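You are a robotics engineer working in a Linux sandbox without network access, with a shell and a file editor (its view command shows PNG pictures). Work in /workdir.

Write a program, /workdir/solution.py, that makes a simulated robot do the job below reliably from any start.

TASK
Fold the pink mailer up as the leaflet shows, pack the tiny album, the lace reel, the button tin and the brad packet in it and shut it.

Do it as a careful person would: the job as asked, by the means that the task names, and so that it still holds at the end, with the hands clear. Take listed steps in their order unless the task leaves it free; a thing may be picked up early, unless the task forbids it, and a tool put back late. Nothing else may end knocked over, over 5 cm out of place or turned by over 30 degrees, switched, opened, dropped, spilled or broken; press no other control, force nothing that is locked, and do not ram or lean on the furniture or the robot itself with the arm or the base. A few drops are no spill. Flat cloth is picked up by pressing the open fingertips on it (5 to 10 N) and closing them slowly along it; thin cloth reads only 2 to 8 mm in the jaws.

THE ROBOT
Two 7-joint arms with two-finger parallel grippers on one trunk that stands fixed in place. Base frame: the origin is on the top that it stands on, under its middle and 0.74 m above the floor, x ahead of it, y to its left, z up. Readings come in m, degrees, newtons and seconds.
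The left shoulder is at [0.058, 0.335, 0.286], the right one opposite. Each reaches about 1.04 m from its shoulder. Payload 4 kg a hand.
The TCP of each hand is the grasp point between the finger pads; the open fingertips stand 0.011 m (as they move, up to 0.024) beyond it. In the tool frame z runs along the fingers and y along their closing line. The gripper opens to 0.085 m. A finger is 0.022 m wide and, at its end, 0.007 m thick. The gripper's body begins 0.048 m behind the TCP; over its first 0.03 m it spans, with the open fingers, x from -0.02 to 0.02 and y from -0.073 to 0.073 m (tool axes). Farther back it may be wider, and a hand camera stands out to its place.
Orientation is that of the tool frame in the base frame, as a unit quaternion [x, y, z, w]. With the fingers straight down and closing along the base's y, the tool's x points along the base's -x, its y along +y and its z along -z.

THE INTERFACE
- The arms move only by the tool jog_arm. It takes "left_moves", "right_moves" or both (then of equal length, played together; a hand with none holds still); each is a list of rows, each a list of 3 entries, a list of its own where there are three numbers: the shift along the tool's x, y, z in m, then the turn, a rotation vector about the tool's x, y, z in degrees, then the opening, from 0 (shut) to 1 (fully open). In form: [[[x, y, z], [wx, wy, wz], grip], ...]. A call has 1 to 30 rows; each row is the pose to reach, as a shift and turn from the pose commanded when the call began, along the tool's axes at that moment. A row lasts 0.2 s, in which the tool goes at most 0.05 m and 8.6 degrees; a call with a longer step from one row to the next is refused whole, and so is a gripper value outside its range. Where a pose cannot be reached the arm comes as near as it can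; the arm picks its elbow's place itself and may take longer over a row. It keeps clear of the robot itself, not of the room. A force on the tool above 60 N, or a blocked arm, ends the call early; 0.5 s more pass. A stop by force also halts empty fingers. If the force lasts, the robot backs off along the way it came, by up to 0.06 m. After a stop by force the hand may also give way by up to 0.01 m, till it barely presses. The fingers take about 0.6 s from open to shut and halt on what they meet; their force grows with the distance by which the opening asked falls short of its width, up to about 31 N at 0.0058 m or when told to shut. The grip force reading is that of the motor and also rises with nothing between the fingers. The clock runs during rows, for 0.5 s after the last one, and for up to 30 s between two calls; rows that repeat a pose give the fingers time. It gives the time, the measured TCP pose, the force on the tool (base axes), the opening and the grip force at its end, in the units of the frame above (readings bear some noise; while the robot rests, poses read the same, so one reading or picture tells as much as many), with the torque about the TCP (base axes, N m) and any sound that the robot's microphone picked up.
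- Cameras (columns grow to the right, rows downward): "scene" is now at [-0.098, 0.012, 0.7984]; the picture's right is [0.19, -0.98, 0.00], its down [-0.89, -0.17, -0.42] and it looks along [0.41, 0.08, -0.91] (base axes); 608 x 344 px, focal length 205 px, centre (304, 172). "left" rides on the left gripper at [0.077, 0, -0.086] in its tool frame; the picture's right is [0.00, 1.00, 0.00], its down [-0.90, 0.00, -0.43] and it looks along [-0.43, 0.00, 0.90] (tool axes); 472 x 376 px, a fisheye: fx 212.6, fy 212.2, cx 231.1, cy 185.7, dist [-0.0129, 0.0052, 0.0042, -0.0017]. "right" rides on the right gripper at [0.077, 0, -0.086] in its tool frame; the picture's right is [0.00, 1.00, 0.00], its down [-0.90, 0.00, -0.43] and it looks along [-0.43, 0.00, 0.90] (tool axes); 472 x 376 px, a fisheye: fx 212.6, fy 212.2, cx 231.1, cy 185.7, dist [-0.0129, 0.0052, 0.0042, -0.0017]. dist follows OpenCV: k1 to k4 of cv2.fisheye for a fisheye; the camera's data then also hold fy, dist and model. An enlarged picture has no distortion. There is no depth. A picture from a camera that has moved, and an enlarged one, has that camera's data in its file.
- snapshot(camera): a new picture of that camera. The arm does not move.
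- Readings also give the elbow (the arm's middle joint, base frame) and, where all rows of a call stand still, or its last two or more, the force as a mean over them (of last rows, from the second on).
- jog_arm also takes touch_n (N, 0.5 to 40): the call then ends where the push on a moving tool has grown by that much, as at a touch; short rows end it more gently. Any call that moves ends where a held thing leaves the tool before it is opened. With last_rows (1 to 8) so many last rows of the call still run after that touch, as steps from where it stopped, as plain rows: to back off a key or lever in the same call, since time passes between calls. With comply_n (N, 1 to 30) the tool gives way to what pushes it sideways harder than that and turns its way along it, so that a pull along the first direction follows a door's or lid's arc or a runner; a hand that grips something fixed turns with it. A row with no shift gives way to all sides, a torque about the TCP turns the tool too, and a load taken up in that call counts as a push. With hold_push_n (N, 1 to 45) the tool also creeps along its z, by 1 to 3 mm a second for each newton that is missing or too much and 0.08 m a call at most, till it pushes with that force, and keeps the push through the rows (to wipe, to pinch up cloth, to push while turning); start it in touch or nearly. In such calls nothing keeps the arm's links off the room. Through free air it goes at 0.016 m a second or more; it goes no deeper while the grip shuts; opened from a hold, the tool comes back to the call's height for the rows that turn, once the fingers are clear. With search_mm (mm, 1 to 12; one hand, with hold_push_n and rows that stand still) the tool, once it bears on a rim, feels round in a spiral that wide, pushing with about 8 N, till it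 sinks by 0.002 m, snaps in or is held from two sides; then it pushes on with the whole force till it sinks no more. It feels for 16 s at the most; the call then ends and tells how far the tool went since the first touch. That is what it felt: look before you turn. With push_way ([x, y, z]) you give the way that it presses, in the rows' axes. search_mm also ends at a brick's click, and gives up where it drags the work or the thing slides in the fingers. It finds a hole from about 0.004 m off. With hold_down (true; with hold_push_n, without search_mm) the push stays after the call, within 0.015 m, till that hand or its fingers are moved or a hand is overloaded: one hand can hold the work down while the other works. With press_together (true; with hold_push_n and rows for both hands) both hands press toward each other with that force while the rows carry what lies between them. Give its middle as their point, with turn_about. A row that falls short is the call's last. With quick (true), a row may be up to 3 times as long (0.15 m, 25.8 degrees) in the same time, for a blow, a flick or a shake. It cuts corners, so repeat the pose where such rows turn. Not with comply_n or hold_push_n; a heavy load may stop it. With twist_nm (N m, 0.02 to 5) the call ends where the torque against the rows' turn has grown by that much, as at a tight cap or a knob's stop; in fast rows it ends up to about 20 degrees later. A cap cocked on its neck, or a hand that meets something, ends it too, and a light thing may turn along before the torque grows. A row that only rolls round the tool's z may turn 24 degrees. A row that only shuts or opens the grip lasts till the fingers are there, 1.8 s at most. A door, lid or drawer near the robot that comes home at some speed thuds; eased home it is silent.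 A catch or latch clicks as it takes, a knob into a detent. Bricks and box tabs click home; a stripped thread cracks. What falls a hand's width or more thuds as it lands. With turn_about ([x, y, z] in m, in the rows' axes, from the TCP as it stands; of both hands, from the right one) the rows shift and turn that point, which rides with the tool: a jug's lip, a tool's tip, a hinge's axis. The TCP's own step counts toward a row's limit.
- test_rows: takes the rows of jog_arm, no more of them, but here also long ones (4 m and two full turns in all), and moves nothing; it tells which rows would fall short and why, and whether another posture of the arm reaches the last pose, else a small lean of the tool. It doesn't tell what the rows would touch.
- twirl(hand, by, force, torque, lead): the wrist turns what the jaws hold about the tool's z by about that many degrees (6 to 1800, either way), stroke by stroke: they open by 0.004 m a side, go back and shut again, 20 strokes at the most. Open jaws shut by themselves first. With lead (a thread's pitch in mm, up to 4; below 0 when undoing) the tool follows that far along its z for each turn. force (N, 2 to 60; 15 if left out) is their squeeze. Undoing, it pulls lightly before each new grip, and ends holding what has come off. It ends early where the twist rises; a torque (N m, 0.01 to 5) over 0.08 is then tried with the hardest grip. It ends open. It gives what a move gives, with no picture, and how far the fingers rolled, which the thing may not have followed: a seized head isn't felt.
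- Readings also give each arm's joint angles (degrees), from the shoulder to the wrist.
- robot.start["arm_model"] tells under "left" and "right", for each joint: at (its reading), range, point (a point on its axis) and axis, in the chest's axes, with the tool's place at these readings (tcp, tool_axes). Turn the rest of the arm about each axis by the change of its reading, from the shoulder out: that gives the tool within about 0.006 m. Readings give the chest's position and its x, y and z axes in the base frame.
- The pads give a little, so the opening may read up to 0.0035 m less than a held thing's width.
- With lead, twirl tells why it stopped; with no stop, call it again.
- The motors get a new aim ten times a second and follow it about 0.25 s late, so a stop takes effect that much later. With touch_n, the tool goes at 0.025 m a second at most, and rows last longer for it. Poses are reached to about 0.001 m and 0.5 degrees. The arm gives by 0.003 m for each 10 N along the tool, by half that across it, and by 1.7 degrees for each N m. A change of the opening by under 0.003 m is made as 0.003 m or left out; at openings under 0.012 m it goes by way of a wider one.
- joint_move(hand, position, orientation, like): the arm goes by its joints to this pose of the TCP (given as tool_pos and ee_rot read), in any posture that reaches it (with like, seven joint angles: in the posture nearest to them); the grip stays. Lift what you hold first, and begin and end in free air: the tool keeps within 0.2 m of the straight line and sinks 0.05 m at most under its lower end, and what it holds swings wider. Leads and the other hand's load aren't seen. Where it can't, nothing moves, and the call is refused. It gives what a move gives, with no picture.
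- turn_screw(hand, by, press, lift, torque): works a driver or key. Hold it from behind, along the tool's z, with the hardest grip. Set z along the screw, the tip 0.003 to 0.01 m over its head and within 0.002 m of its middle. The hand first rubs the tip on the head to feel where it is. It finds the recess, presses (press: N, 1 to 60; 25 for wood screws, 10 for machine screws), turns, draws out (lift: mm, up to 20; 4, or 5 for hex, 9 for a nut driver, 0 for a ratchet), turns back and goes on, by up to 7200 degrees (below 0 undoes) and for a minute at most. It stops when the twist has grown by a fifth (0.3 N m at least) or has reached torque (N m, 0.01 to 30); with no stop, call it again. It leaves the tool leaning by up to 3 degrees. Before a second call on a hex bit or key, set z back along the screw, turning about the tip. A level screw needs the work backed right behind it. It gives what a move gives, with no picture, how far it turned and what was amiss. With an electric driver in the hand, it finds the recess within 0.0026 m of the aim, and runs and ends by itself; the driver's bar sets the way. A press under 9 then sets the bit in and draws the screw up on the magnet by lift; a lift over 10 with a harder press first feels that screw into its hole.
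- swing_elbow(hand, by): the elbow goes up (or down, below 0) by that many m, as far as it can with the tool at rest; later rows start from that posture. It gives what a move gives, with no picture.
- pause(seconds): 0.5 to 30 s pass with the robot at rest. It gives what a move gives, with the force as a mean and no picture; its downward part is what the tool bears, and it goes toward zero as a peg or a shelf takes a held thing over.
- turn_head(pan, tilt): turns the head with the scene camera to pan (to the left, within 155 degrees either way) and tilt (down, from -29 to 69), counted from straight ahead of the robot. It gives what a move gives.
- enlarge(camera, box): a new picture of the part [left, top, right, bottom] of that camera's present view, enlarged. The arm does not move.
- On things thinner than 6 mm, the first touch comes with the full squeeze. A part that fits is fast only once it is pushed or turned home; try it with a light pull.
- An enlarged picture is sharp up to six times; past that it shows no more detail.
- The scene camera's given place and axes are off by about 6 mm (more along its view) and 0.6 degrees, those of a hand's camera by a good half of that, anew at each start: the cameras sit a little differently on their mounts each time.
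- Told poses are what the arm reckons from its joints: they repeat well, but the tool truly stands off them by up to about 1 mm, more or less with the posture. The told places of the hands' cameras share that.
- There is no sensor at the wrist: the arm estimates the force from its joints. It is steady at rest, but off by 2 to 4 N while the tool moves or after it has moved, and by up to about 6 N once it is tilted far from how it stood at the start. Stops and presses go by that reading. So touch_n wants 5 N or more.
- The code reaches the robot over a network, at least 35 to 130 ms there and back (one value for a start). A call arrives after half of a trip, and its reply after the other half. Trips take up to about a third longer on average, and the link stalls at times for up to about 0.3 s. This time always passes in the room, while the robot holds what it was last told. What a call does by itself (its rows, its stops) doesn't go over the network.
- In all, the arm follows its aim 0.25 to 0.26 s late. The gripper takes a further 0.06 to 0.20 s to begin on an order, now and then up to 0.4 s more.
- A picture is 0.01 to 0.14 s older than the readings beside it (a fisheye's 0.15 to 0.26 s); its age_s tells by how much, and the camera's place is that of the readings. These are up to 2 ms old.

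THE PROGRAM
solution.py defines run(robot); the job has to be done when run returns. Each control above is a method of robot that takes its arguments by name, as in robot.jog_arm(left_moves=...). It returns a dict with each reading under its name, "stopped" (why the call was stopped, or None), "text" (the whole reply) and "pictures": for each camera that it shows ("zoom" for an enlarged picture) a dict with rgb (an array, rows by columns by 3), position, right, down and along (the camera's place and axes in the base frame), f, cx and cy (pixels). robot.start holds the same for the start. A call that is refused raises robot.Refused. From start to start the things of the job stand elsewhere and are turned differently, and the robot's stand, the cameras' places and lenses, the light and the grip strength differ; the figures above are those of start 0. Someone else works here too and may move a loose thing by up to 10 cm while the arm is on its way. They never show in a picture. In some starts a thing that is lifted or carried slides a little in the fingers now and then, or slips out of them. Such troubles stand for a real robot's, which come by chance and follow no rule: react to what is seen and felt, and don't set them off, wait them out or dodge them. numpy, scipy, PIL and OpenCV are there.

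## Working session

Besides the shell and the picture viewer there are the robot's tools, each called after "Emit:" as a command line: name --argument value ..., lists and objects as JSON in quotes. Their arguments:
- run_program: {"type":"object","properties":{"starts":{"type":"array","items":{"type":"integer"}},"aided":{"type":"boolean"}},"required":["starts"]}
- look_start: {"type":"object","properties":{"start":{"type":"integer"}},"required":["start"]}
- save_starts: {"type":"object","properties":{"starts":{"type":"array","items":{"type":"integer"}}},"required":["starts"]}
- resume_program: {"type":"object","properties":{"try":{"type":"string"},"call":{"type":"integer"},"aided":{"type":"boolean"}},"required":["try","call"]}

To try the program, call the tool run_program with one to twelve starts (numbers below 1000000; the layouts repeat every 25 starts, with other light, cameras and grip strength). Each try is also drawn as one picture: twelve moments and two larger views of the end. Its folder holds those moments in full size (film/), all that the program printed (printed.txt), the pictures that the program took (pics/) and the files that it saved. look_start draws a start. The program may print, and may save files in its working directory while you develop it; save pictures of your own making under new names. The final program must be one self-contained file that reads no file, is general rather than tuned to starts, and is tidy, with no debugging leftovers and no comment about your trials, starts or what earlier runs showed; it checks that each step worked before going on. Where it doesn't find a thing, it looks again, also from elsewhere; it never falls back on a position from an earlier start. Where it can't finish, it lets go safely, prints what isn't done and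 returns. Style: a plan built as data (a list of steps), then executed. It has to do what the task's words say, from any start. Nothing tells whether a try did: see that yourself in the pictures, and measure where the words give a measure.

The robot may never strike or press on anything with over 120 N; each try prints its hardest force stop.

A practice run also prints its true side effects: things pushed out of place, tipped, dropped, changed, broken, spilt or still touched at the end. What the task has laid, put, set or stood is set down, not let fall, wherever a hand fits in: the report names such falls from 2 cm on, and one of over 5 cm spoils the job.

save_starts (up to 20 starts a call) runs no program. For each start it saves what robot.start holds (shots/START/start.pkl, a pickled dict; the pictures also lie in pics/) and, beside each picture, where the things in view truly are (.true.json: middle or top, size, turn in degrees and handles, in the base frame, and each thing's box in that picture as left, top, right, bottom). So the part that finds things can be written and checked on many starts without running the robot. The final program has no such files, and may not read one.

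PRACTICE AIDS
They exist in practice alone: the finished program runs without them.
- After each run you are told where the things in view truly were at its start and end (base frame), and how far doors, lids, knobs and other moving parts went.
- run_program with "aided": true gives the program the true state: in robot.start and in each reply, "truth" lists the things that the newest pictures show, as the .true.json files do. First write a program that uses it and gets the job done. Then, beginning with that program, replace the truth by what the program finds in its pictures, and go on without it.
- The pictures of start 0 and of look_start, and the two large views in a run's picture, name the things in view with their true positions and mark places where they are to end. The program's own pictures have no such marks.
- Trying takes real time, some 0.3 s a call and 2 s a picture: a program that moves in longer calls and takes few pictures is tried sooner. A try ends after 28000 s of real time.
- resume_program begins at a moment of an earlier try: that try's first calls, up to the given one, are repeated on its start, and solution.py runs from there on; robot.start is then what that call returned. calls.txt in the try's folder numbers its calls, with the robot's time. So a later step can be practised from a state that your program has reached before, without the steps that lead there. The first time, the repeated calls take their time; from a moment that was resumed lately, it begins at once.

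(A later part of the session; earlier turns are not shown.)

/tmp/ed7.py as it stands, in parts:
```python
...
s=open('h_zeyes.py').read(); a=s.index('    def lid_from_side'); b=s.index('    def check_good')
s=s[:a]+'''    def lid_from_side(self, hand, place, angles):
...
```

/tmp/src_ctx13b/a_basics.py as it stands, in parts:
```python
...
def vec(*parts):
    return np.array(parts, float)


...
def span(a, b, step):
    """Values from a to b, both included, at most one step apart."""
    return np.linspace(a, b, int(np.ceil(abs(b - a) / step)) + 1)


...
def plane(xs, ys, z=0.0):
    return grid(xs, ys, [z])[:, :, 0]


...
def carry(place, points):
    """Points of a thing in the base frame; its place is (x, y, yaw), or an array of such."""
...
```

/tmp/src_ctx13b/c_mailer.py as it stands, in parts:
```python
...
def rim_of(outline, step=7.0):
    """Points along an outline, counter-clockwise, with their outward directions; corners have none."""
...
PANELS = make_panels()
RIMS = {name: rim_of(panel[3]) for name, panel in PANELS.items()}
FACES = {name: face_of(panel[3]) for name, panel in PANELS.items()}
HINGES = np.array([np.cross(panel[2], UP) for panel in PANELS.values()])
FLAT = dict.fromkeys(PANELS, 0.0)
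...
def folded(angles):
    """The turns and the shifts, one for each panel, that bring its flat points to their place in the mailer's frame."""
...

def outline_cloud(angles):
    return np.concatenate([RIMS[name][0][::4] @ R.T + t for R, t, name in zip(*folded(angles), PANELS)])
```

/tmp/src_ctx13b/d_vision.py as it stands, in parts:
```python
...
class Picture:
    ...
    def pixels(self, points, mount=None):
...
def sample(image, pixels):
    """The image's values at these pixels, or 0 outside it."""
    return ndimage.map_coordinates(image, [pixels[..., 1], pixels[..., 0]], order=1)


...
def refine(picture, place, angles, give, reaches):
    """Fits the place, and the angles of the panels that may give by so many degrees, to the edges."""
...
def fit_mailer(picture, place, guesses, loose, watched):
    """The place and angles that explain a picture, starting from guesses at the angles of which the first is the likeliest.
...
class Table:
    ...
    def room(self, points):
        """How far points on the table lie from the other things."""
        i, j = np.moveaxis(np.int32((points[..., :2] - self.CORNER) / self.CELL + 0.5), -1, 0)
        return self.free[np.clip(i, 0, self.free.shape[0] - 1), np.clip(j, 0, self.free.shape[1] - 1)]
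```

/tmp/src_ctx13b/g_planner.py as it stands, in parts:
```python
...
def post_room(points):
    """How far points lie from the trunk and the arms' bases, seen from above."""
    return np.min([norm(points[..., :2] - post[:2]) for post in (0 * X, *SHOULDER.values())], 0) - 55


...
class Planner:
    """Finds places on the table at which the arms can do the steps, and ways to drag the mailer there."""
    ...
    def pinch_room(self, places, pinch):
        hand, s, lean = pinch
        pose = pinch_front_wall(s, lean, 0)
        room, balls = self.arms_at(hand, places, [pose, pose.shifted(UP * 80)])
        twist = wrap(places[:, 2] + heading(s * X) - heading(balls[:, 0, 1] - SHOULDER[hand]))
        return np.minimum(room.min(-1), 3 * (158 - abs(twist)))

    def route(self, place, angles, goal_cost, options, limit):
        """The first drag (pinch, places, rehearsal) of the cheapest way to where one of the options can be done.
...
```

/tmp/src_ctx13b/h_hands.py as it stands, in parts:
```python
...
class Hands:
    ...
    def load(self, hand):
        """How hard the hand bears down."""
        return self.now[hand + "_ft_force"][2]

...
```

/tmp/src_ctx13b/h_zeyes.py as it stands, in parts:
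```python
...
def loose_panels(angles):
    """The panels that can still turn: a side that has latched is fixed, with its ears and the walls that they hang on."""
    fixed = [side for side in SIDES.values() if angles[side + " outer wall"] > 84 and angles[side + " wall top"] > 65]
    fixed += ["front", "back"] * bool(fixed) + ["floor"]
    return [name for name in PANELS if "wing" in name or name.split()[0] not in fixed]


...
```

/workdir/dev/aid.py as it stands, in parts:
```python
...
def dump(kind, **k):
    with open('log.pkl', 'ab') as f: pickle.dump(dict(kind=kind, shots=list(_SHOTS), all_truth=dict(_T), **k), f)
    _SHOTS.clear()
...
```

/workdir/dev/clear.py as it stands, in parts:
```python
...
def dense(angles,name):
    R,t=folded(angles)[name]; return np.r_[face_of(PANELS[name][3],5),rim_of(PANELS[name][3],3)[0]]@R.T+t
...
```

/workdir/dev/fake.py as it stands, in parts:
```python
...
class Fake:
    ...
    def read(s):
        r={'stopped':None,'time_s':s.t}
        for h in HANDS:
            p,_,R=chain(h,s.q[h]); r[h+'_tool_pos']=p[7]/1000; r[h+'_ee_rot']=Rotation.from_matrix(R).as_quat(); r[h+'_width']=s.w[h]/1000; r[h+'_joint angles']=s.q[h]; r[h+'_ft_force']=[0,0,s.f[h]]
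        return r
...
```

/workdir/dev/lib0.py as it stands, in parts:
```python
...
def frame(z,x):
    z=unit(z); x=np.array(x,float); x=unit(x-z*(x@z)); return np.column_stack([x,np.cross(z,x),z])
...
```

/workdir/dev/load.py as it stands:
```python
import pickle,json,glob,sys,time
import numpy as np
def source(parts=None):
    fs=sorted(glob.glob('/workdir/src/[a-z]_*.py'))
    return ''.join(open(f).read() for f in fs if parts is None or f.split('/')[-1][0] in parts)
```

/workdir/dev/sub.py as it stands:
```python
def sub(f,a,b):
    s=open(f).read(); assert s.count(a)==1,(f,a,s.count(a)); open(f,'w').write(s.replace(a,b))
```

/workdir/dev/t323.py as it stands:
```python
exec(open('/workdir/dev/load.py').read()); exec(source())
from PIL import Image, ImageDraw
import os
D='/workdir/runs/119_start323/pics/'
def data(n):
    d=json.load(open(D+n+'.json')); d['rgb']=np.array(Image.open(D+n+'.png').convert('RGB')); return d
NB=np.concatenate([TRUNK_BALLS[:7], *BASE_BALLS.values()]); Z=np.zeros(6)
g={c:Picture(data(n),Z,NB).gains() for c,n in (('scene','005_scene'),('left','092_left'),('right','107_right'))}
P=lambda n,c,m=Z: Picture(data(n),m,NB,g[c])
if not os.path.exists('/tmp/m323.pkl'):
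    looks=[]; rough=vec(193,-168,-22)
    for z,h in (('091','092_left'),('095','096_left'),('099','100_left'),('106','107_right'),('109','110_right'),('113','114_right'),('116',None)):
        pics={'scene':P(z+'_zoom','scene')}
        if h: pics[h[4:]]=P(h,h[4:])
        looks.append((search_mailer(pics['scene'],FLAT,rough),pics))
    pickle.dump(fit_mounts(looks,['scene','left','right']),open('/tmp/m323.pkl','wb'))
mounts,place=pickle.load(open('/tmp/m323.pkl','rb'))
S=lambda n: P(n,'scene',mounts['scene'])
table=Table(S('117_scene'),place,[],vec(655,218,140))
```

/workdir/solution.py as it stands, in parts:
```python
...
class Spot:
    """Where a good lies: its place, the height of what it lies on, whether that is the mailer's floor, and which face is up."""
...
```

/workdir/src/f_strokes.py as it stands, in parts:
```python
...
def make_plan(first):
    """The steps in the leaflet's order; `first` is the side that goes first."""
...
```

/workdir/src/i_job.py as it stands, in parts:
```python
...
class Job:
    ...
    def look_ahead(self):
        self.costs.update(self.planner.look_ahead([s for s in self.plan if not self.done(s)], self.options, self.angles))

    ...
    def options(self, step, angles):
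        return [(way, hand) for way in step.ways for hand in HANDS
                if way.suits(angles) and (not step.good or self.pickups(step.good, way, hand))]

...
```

View /workdir/pics/s.png

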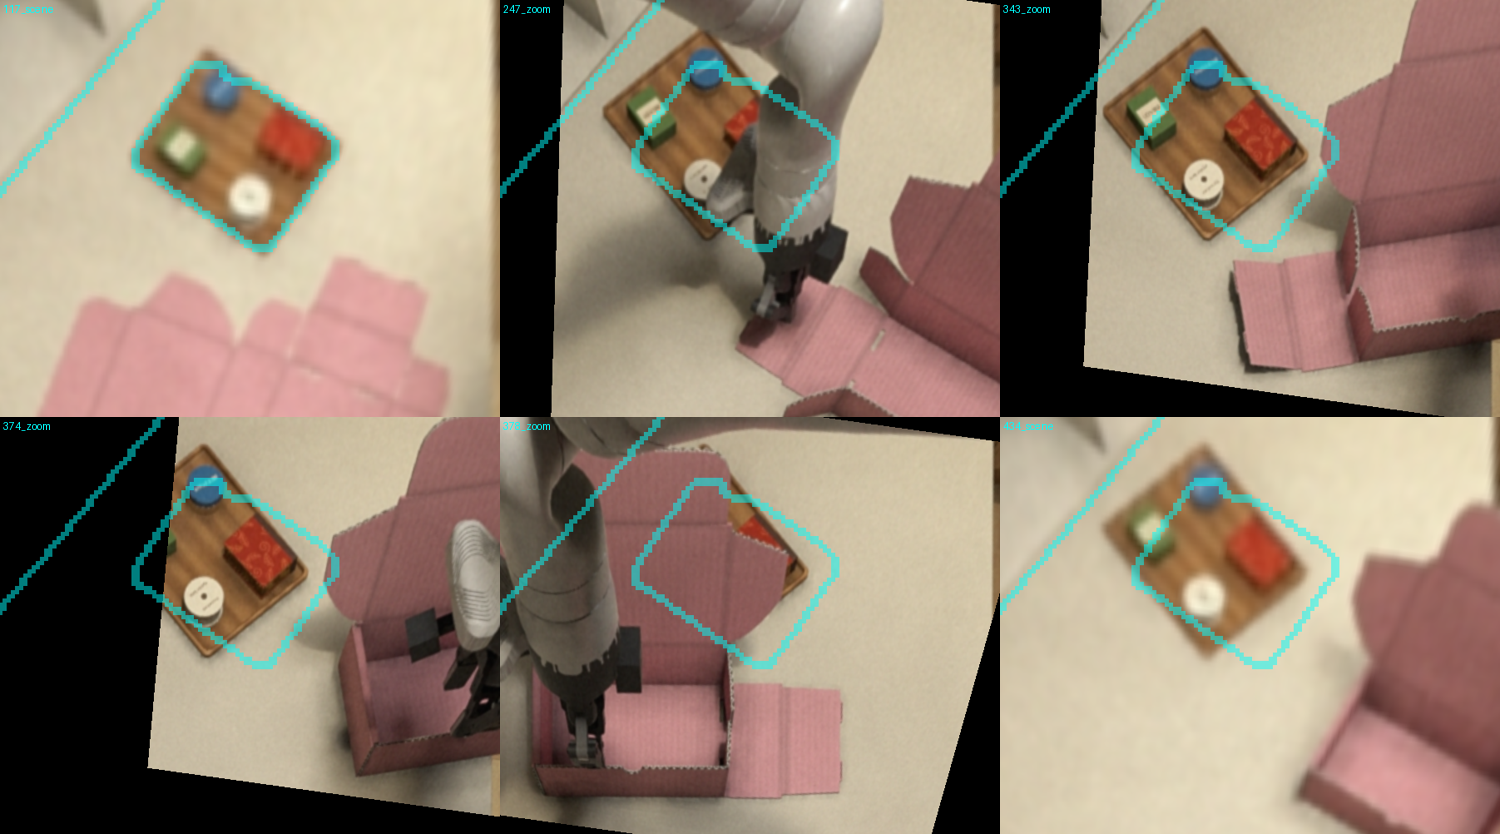

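```bash
cd /workdir; cat > /tmp/t2.py <<'E'
exec(open('/workdir/dev/t323.py').read())
def ortho(pic,z=0):
    cells=plane(span(720,20,2),span(250,-650,2),z); px=pic.pixels(cells)
    im=np.stack([sample(pic.rgb[...,k],px) for k in range(3)],-1).clip(0,255).astype(np.uint8)
    r=table.room(cells); im[abs(r)<6]=im[abs(r)<6]//2+np.uint8((0,127,127)); return im
ns='142 157 164 178 188 196 202 208 212 221 227 231'.split()
W=Image.new('RGB',(4*400,3*311))
for i,n in enumerate(ns):
    m=Image.fromarray(ortho(S(n+'_zoom'))).resize((400,311)); ImageDraw.Draw(m).text((3,3),n,fill=(0,255,255)); W.paste(m,((i%4)*400,(i//4)*311))
W.save('pics/s.png')
E
python3 /tmp/t2.py
```

```text
(no output)
```

View /workdir/pics/s.png

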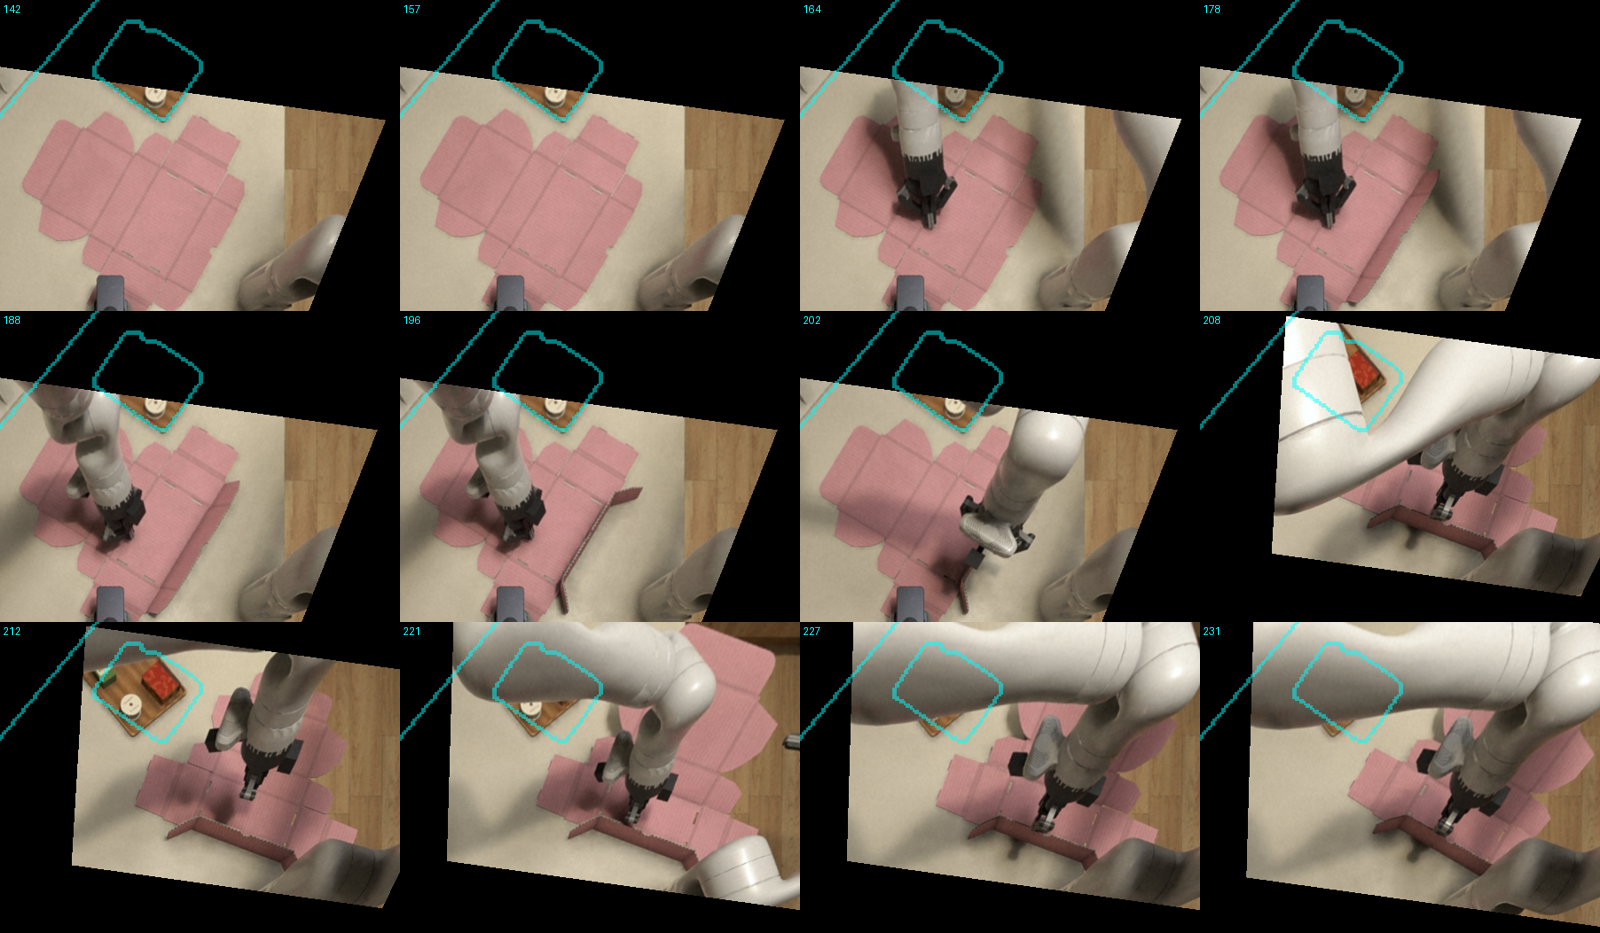

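```bash
cd /workdir; grep -h "DRAG\|platter" runs/112_start273/printed.txt runs/111_start223/printed.txt | head -12; cat > /tmp/t3.py <<'E'
exec(open('/workdir/dev/t323.py').read())
goods={'tiny album':Spot(vec(565,-146,148+90),4),'lace reel':Spot(vec(495,-97,0),4),'button tin':Spot(vec(622,-64,0),4),'brad packet':Spot(vec(555,-17,141),4)}
pic=S('117_scene')
job=Job.__new__(Job); job.goods=goods; job.table=table; job.planner=pl=Planner(table,pic.eye,goods,vec(225,-35,-99.6))
A=dict(FLAT); A.update({'front wall':92,'left front ear':-40,'right front ear':-40})
p,A=fit_mailer(S('196_zoom'),place,[A],loose_panels(A),[]); print(p,{k:round(v) for k,v in A.items() if abs(v)>2})
plan=make_plan(-1)[2:]; costs=pl.look_ahead(plan,job.options,A); step=plan[0]
pickle.dump((p,A,costs),open('/tmp/c323.pkl','wb'))
pinch,places,ch=pl.route(p,A,costs[step.name][0],job.options(step,A),np.inf); print(pinch,ch.hand,ch.room)
pts=outline_cloud(A)
for q in places: print(q.round(), 'things',table.room(carry(q,pts[pts[:,2]<40])).min().round(),'post',post_room(carry(q,pts[pts[:,2]>12])).min().round(),'pinch',pl.pinch_room(q[None],(ch.hand,*pinch)).round())
E
python3 /tmp/t3.py
```

```text
#158 t=325 DRAG l27 to [280, -300, -110] miss 1
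#180 t=369 DRAG l25 to [260, -320, -120] miss 1
#204 t=446 DRAG l32 to [340, -320, -80] miss 0
#256 t=586 DRAG r32 to [440, -320, -70] miss 2
#321 t=725 DRAG r19 to [360, 20, -90] miss 4
#364 t=849 DRAG l4 to [300, -280, -120] miss 1
#501 t=1116 DRAG r55 to [480, -320, 250] miss 4
#172 t=348 DRAG l24 to [279, -302, -110] miss 3
#194 t=388 DRAG l23 to [259, -322, -120] miss 1
#217 t=463 DRAG l31 to [379, -303, -60] miss 2
#299 t=646 DRAG r27 to [399, -323, -80] miss 3
#334 t=729 DRAG r22 to [360, 37, -90] miss 2
[ 191.96277827 -158.51621224  -24.85535304] {'front wall': 92, 'left front ear': -40, 'left back ear': 34, 'left outer wall': 33, 'left inner wall': 31, 'right front ear': -8}
(-1, 0) left 22.78358831347552
[ 194. -160.  -20.] things 54.0 post -4.0 pinch [33.]
[ 197. -161.  -15.] things 35.0 post 4.0 pinch [33.]
[ 199. -161.  -10.] things 21.0 post 15.0 pinch [33.]
[ 199. -153.   -5.] things 5.0 post 10.0 pinch [41.]
[ 199. -144.    1.] things 10.0 post 2.0 pinch [49.]
[ 199. -136.    7.] things 10.0 post -3.0 pinch [57.]
[ 199. -127.   13.] things 5.0 post -4.0 pinch [66.]
[ 199. -119.   18.] things 15.0 post -1.0 pinch [69.]
[ 199. -110.   24.] things 35.0 post -0.0 pinch [72.]
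[ 199. -101.   30.] things 57.0 post 4.0 pinch [75.]
[ 208. -104.   35.] things 68.0 post 12.0 pinch [88.]
[ 216. -107.   41.] things 79.0 post 13.0 pinch [100.]
[ 225. -110.   47.] things 85.0 post 22.0 pinch [112.]
[ 234. -113.   53.] things 87.0 post 28.0 pinch [123.]
[ 242. -116.   58.] things 74.0 post 27.0 pinch [134.]
[ 251. -119.   64.] things 67.0 post 28.0 pinch [145.]
[ 259. -122.   70.] things 70.0 post 36.0 pinch [156.]
[ 260. -128.   76.] things 70.0 post 43.0 pinch [160.]
[ 261. -135.   82.] things 75.0 post 36.0 pinch [159.]
[ 262. -141.   89.] things 75.0 post 36.0 pinch [158.]
[ 263. -147.   95.] things 70.0 post 43.0 pinch [158.]
[ 264. -153.  101.] things 76.0 post 52.0 pinch [158.]
[ 265. -160.  108.] things 93.0 post 67.0 pinch [158.]
[ 266. -166.  114.] things 121.0 post 86.0 pinch [158.]
[ 267. -172.  120.] things 112.0 post 106.0 pinch [158.]
[ 268. -179.  126.] things 99.0 post 128.0 pinch [159.]
[ 269. -185.  133.] things 83.0 post 149.0 pinch [160.]
[ 270. -191.  139.] things 68.0 post 139.0 pinch [161.]
[ 271. -198.  145.] things 53.0 post 125.0 pinch [161.]
[ 272. -204.  152.] things 46.0 post 115.0 pinch [162.]
[ 273. -210.  158.] things 36.0 post 111.0 pinch [163.]
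[ 274. -217.  164.] things 28.0 post 111.0 pinch [164.]
[ 275. -223.  171.] things 22.0 post 118.0 pinch [162.]
[ 276. -229.  177.] things 21.0 post 130.0 pinch [158.]
[ 277. -236.  183.] things 30.0 post 110.0 pinch [153.]
[ 278. -242.  190.] things 43.0 post 84.0 pinch [149.]
[ 281. -242. -165.] things 36.0 post 67.0 pinch [145.]
[ 284. -242. -159.] things 40.0 post 50.0 pinch [141.]
[ 287. -242. -153.] things 40.0 post 35.0 pinch [138.]
[ 290. -242. -147.] things 38.0 post 23.0 pinch [134.]
[ 293. -242. -142.] things 38.0 post 15.0 pinch [131.]
[ 296. -242. -136.] things 34.0 post 13.0 pinch [128.]
[ 298. -242. -130.] things 28.0 post 19.0 pinch [123.]
[ 298. -255. -127.] things 38.0 post 25.0 pinch [110.]
[ 298. -269. -124.] things 45.0 post 37.0 pinch [97.]
[ 298. -282. -120.] things 49.0 post 52.0 pinch [85.]
```

```bash
cd /workdir; cat > /tmp/t3.py <<'E'
exec(open('/workdir/dev/t323.py').read())
goods={'tiny album':Spot(vec(565,-146,148+90),4),'lace reel':Spot(vec(495,-97,0),4),'button tin':Spot(vec(622,-64,0),4),'brad packet':Spot(vec(555,-17,141),4)}
pic=S('117_scene')
job=Job.__new__(Job); job.goods=goods; job.table=table; job.planner=pl=Planner(table,pic.eye,goods,vec(225,-35,-99.6))
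A=dict(FLAT); A.update({'front wall':92,'left front ear':-40,'right front ear':-40})
p,A=refine(S('196_zoom'),vec(192,-158,-25),A,{'front wall':5,'left front ear':20,'right front ear':20},(14,8,5,3)); print(p,{k:round(v) for k,v in A.items() if abs(v)>2})
plan=make_plan(-1)[2:]; costs=pl.look_ahead(plan,job.options,A); step=plan[0]
pickle.dump((p,A,costs),open('/tmp/c323.pkl','wb'))
pinch,places,ch=pl.route(p,A,costs[step.name][0],job.options(step,A),np.inf); print(pinch,ch.hand,ch.room)
pts=outline_cloud(A); dense=np.concatenate([RIMS[name][0] @ R.T + t for R, t, name in zip(*folded(A), PANELS)])
for q in places[::1]: print(q.round(), 'things',table.room(carry(q,pts[pts[:,2]<40])).min().round(),table.room(carry(q,dense[dense[:,2]<40])).min().round(),'post',post_room(carry(q,pts[pts[:,2]>12])).min().round(),'pinch',pl.pinch_room(q[None],(ch.hand,*pinch)).round())
E
python3 /tmp/t3.py; sed -n 172,186p runs/119_start323/calls.txt | tr '\n' ';'
```

```text
[ 194.02663684 -160.24079638  -24.62692516] {'front wall': 92, 'left front ear': -40, 'right front ear': -40}
(-1, 0) left 22.39351693579154
[ 190. -156.  -19.] things 49.0 49.0 post 77.0 pinch [34.]
[ 187. -151.  -12.] things 25.0 25.0 post 63.0 pinch [35.]
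[ 183. -146.   -6.] things 20.0 20.0 post 49.0 pinch [36.]
[ 179. -141.   -0.] things 30.0 30.0 post 35.0 pinch [38.]
[ 179. -136.    5.] things 32.0 30.0 post 24.0 pinch [43.]
[ 179. -131.   10.] things 27.0 27.0 post 14.0 pinch [49.]
[ 179. -126.   15.] things 25.0 25.0 post 7.0 pinch [54.]
[ 179. -121.   20.] things 35.0 27.0 post 3.0 pinch [58.]
[ 184. -126.   25.] things 40.0 34.0 post -3.0 pinch [66.]
[ 189. -131.   30.] things 47.0 42.0 post 2.0 pinch [70.]
[ 194. -136.   35.] things 57.0 51.0 post 16.0 pinch [76.]
[ 199. -141.   40.] things 69.0 67.0 post 34.0 pinch [83.]
[ 199. -157.   44.] things 65.0 60.0 post 46.0 pinch [78.]
[ 199. -173.   48.] things 56.0 52.0 post 59.0 pinch [76.]
[ 199. -189.   52.] things 38.0 35.0 post 70.0 pinch [74.]
[ 199. -205.   56.] things 25.0 25.0 post 77.0 pinch [73.]
[ 199. -221.   60.] things 25.0 21.0 post 87.0 pinch [74.]
[ 199. -221.   66.] things 27.0 25.0 post 100.0 pinch [82.]
[ 199. -221.   73.] things 30.0 29.0 post 114.0 pinch [90.]
[ 199. -221.   79.] things 25.0 25.0 post 127.0 pinch [97.]
[ 199. -221.   86.] things 22.0 20.0 post 140.0 pinch [104.]
[ 199. -221.   92.] things 36.0 35.0 post 152.0 pinch [110.]
[ 199. -221.   99.] things 67.0 65.0 post 163.0 pinch [116.]
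[ 199. -221.  105.] things 73.0 68.0 post 172.0 pinch [121.]
[ 199. -221.  112.] things 82.0 74.0 post 179.0 pinch [126.]
[ 199. -221.  118.] things 100.0 99.0 post 166.0 pinch [130.]
[ 199. -221.  125.] things 124.0 124.0 post 146.0 pinch [134.]
[ 199. -221.  131.] things 125.0 125.0 post 125.0 pinch [134.]
[ 199. -221.  138.] things 110.0 110.0 post 106.0 pinch [130.]
[ 199. -221.  144.] things 101.0 101.0 post 88.0 pinch [125.]
[ 199. -221.  151.] things 98.0 98.0 post 73.0 pinch [120.]
[ 199. -221.  157.] things 93.0 93.0 post 62.0 pinch [115.]
[ 199. -221.  164.] things 87.0 87.0 post 56.0 pinch [109.]
[ 199. -221.  171.] things 64.0 64.0 post 57.0 pinch [103.]
[ 199. -221.  177.] things 46.0 46.0 post 64.0 pinch [97.]
[ 199. -221.  184.] things 25.0 25.0 post 76.0 pinch [91.]
[ 199. -221.  190.] things 25.0 25.0 post 92.0 pinch [84.]
[ 199. -221.  197.] things 30.0 29.0 post 86.0 pinch [78.]
[ 199. -221.  203.] things 32.0 29.0 post 72.0 pinch [71.]
[ 199. -221.  210.] things 25.0 25.0 post 58.0 pinch [65.]
[ 210. -222. -146.] things 15.0 11.0 post 51.0 pinch [69.]
[ 221. -222. -142.] things 10.0 5.0 post 41.0 pinch [74.]
[ 233. -222. -137.] things 10.0 5.0 post 28.0 pinch [79.]
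[ 244. -222. -133.] things 10.0 10.0 post 14.0 pinch [83.]
[ 256. -222. -129.] things 18.0 18.0 post 3.0 pinch [88.]
[ 267. -222. -125.] things 18.0 18.0 post -2.0 pinch [94.]
[ 279. -222. -120.] things 5.0 5.0 post 3.0 pinch [85.]
[ 279. -238. -118.] things 14.0 11.0 post -2.0 pinch [77.]
[ 278. -254. -116.] things 21.0 20.0 post 2.0 pinch [68.]
[ 278. -270. -114.] things 28.0 25.0 post 14.0 pinch [60.]
[ 278. -286. -112.] things 32.0 32.0 post 30.0 pinch [52.]
[ 278. -302. -110.] things 40.0 35.0 post 48.0 pinch [44.]
172 332.0 s joint_move;173 333.1 s jog_arm;174 333.2 s enlarge;175 335.6 s jog_arm;176 342.2 s jog_arm;177 347.7 s jog_arm;178 350.1 s jog_arm;179 350.2 s enlarge;180 352.9 s joint_move;181 354.4 s joint_move;182 355.6 s jog_arm;183 355.7 s enlarge;184 357.2 s jog_arm;185 358.7 s jog_arm;186 358.8 s enlarge;
```

```bash
cd /workdir/src; grep -n "outline_cloud" *.py | cut -c1-120; python3 - <<'E'
exec(open('/workdir/dev/sub.py').read())
sub('c_mailer.py','''def outline_cloud(angles):
    return np.concatenate([RIMS[name][0][::4] @ R.T + t for R, t, name in zip(*folded(angles), PANELS)])
''','''def outline_cloud(angles, names=PANELS):
    """Points along the named panels' rims, in the mailer's frame."""
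    return np.concatenate([POSTS[name] @ R.T + t for R, t, name in zip(*folded(angles), PANELS) if name in names])
''')
sub('c_mailer.py','''FACES = {''','''POSTS = {name: rim_of(cv2.approxPolyDP(np.float32(panel[3]), 3, True)[:, 0], 34)[0] for name, panel in PANELS.items()}
FACES = {''')
E
sed -i 's/POSTS/SPARSE_RIMS/g' c_mailer.py; cd ..; python3 - <<'E'
exec(open('/workdir/dev/load.py').read()); exec(source())
print(len(outline_cloud(FLAT)), sum(len(RIMS[n][0][::4]) for n in PANELS), outline_cloud(FLAT).dtype)
E
```

```text
c_mailer.py:81:def outline_cloud(angles):
g_planner.py:107:        rays = (carry(places, outline_cloud(angles)[::4]) - self.eye) * vec(1, 1, 0)
g_planner.py:118:        points = outline_cloud(angles)
g_planner.py:151:            cost += penalty(easel_room(self.leaflet_home, carry(places, outline_cloud(angles))).min(-1)
g_planner.py:154:            apart = norm((carry(places, outline_cloud(angles)) - good)[..., :2]).min(-1)
h_zeyes.py:54:        return search_mailer(self.zoom(carry(place, outline_cloud(angles)), 110), angles, place)
h_zeyes.py:65:            picture = self.zoom(carry(place, outline_cloud(FLAT)), 40)
h_zeyes.py:76:            pictures = {c: self.zoom(carry(rough, outline_cloud(FLAT)), 40) if c == "scene" else self.snap
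h_zeyes.py:109:            picture = self.zoom(carry(rough, np.concatenate([outline_cloud(guess) for guess in guesses]))
230 250 float64
```

```bash
cd /workdir && ls -la src dev && wc -l src/* && diff <(python3 -c "
import sys; sys.path.insert(0,'dev')
from load import source
print(source())") solution.py | head -60
```

```text
dev:
total 240
drwxr-xr-x 2 agent agent  4096 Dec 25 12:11 .
drwxr-xr-x 8 agent agent  4096 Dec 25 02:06 ..
-rw-r--r-- 1 agent agent 10253 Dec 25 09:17 aid.py
-rw-r--r-- 1 agent agent   640 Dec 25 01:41 build.py
-rw-r--r-- 1 agent agent  1817 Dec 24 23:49 clear.py
-rw-r--r-- 1 agent agent 10101 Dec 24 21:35 core.py
-rw-r--r-- 1 agent agent  3410 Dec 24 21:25 dbg.py
-rw-r--r-- 1 agent agent  1180 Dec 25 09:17 drop.py
-rw-r--r-- 1 agent agent   663 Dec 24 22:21 dryall.sh
-rw-r--r-- 1 agent agent   924 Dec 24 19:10 e1.py
-rw-r--r-- 1 agent agent  1282 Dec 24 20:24 e10.py
-rw-r--r-- 1 agent agent  1049 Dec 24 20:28 e11.py
-rw-r--r-- 1 agent agent  1224 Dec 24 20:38 e12.py
-rw-r--r-- 1 agent agent   683 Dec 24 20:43 e13.py
-rw-r--r-- 1 agent agent  1720 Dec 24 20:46 e14.py
-rw-r--r-- 1 agent agent   785 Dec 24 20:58 e15.py
-rw-r--r-- 1 agent agent  3700 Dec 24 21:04 e16.py
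-rw-r--r-- 1 agent agent   694 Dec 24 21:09 e17.py
-rw-r--r-- 1 agent agent  1513 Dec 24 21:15 e18.py
-rw-r--r-- 1 agent agent  2238 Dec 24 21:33 e19.py
-rw-r--r-- 1 agent agent   867 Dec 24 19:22 e2.py
-rw-r--r-- 1 agent agent  1626 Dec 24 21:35 e20.py
-rw-r--r-- 1 agent agent  1024 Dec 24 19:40 e3.py
-rw-r--r-- 1 agent agent   436 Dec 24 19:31 e4.py
-rw-r--r-- 1 agent agent   991 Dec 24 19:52 e5.py
-rw-r--r-- 1 agent agent  1704 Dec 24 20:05 e6.py
-rw-r--r-- 1 agent agent   785 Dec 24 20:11 e7.py
-rw-r--r-- 1 agent agent   644 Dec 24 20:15 e8.py
-rw-r--r-- 1 agent agent  1026 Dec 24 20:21 e9.py
-rw-r--r-- 1 agent agent  1188 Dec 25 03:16 expo.py
-rw-r--r-- 1 agent agent   903 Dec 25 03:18 expo2.py
-rw-r--r-- 1 agent agent  5703 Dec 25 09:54 fake.py
-rw-r--r-- 1 agent agent  3457 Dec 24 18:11 kin.py
-rw-r--r-- 1 agent agent  5678 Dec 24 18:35 lib0.py
-rw-r--r-- 1 agent agent   224 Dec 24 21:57 load.py
-rw-r--r-- 1 agent agent   911 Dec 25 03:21 logs.py
-rw-r--r-- 1 agent agent   111 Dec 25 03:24 sub.py
-rw-r--r-- 1 agent agent   934 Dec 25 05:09 t104.py
-rw-r--r-- 1 agent agent  1430 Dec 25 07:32 t23.py
-rw-r--r-- 1 agent agent  1333 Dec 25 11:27 t319.py
-rw-r--r-- 1 agent agent  1097 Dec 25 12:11 t323.py
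-rw-r--r-- 1 agent agent  1447 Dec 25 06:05 tcol.py
-rw-r--r-- 1 agent agent  1508 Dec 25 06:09 tcol2.py
-rw-r--r-- 1 agent agent  1421 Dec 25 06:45 tfly.py
-rw-r--r-- 1 agent agent   911 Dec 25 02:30 tgoods.py
-rw-r--r-- 1 agent agent  1128 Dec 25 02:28 tgoods2.py
-rw-r--r-- 1 agent agent   792 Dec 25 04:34 thook.py
-rw-r--r-- 1 agent agent   984 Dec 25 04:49 thook2.py
-rw-r--r-- 1 agent agent   616 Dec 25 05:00 tleaf.py
-rw-r--r-- 1 agent agent  1186 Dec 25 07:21 tlid.py
-rw-r--r-- 1 agent agent  1896 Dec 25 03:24 tsurvey.py
-rw-r--r-- 1 agent agent  2402 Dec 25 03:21 ttrack.py
-rw-r--r-- 1 agent agent  1200 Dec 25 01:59 x1.py
-rw-r--r-- 1 agent agent   201 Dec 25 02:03 x2.py

src:
total 144
drwxr-xr-x 2 agent agent  4096 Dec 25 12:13 .
drwxr-xr-x 8 agent agent  4096 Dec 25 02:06 ..
-rw-r--r-- 1 agent agent  4687 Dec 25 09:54 a_basics.py
-rw-r--r-- 1 agent agent  6392 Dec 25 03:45 b_arm.py
-rw-r--r-- 1 agent agent  4287 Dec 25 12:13 c_mailer.py
-rw-r--r-- 1 agent agent 20816 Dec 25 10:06 d_vision.py
-rw-r--r-- 1 agent agent  6236 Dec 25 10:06 e_goods.py
-rw-r--r-- 1 agent agent 15178 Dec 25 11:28 f_strokes.py
-rw-r--r-- 1 agent agent 18626 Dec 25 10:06 g_planner.py
-rw-r--r-- 1 agent agent  7836 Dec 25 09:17 h_hands.py
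-rw-r--r-- 1 agent agent  8252 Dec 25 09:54 h_zeyes.py
-rw-r--r-- 1 agent agent 22567 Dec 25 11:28 i_job.py
   159 src/a_basics.py
   119 src/b_arm.py
    86 src/c_mailer.py
   386 src/d_vision.py
   130 src/e_goods.py
   315 src/f_strokes.py
   327 src/g_planner.py
   152 src/h_hands.py
   153 src/h_zeyes.py
   446 src/i_job.py
  2273 total
334d333
< SPARSE_RIMS = {name: rim_of(cv2.approxPolyDP(np.float32(panel[3]), 3, True)[:, 0], 34)[0] for name, panel in PANELS.items()}
360,362c359,360
< def outline_cloud(angles, names=PANELS):
<     """Points along the named panels' rims, in the mailer's frame."""
<     return np.concatenate([SPARSE_RIMS[name] @ R.T + t for R, t, name in zip(*folded(angles), PANELS) if name in names])
---
> def outline_cloud(angles):
>     return np.concatenate([RIMS[name][0][::4] @ R.T + t for R, t, name in zip(*folded(angles), PANELS)])
2274d2271
< 
```

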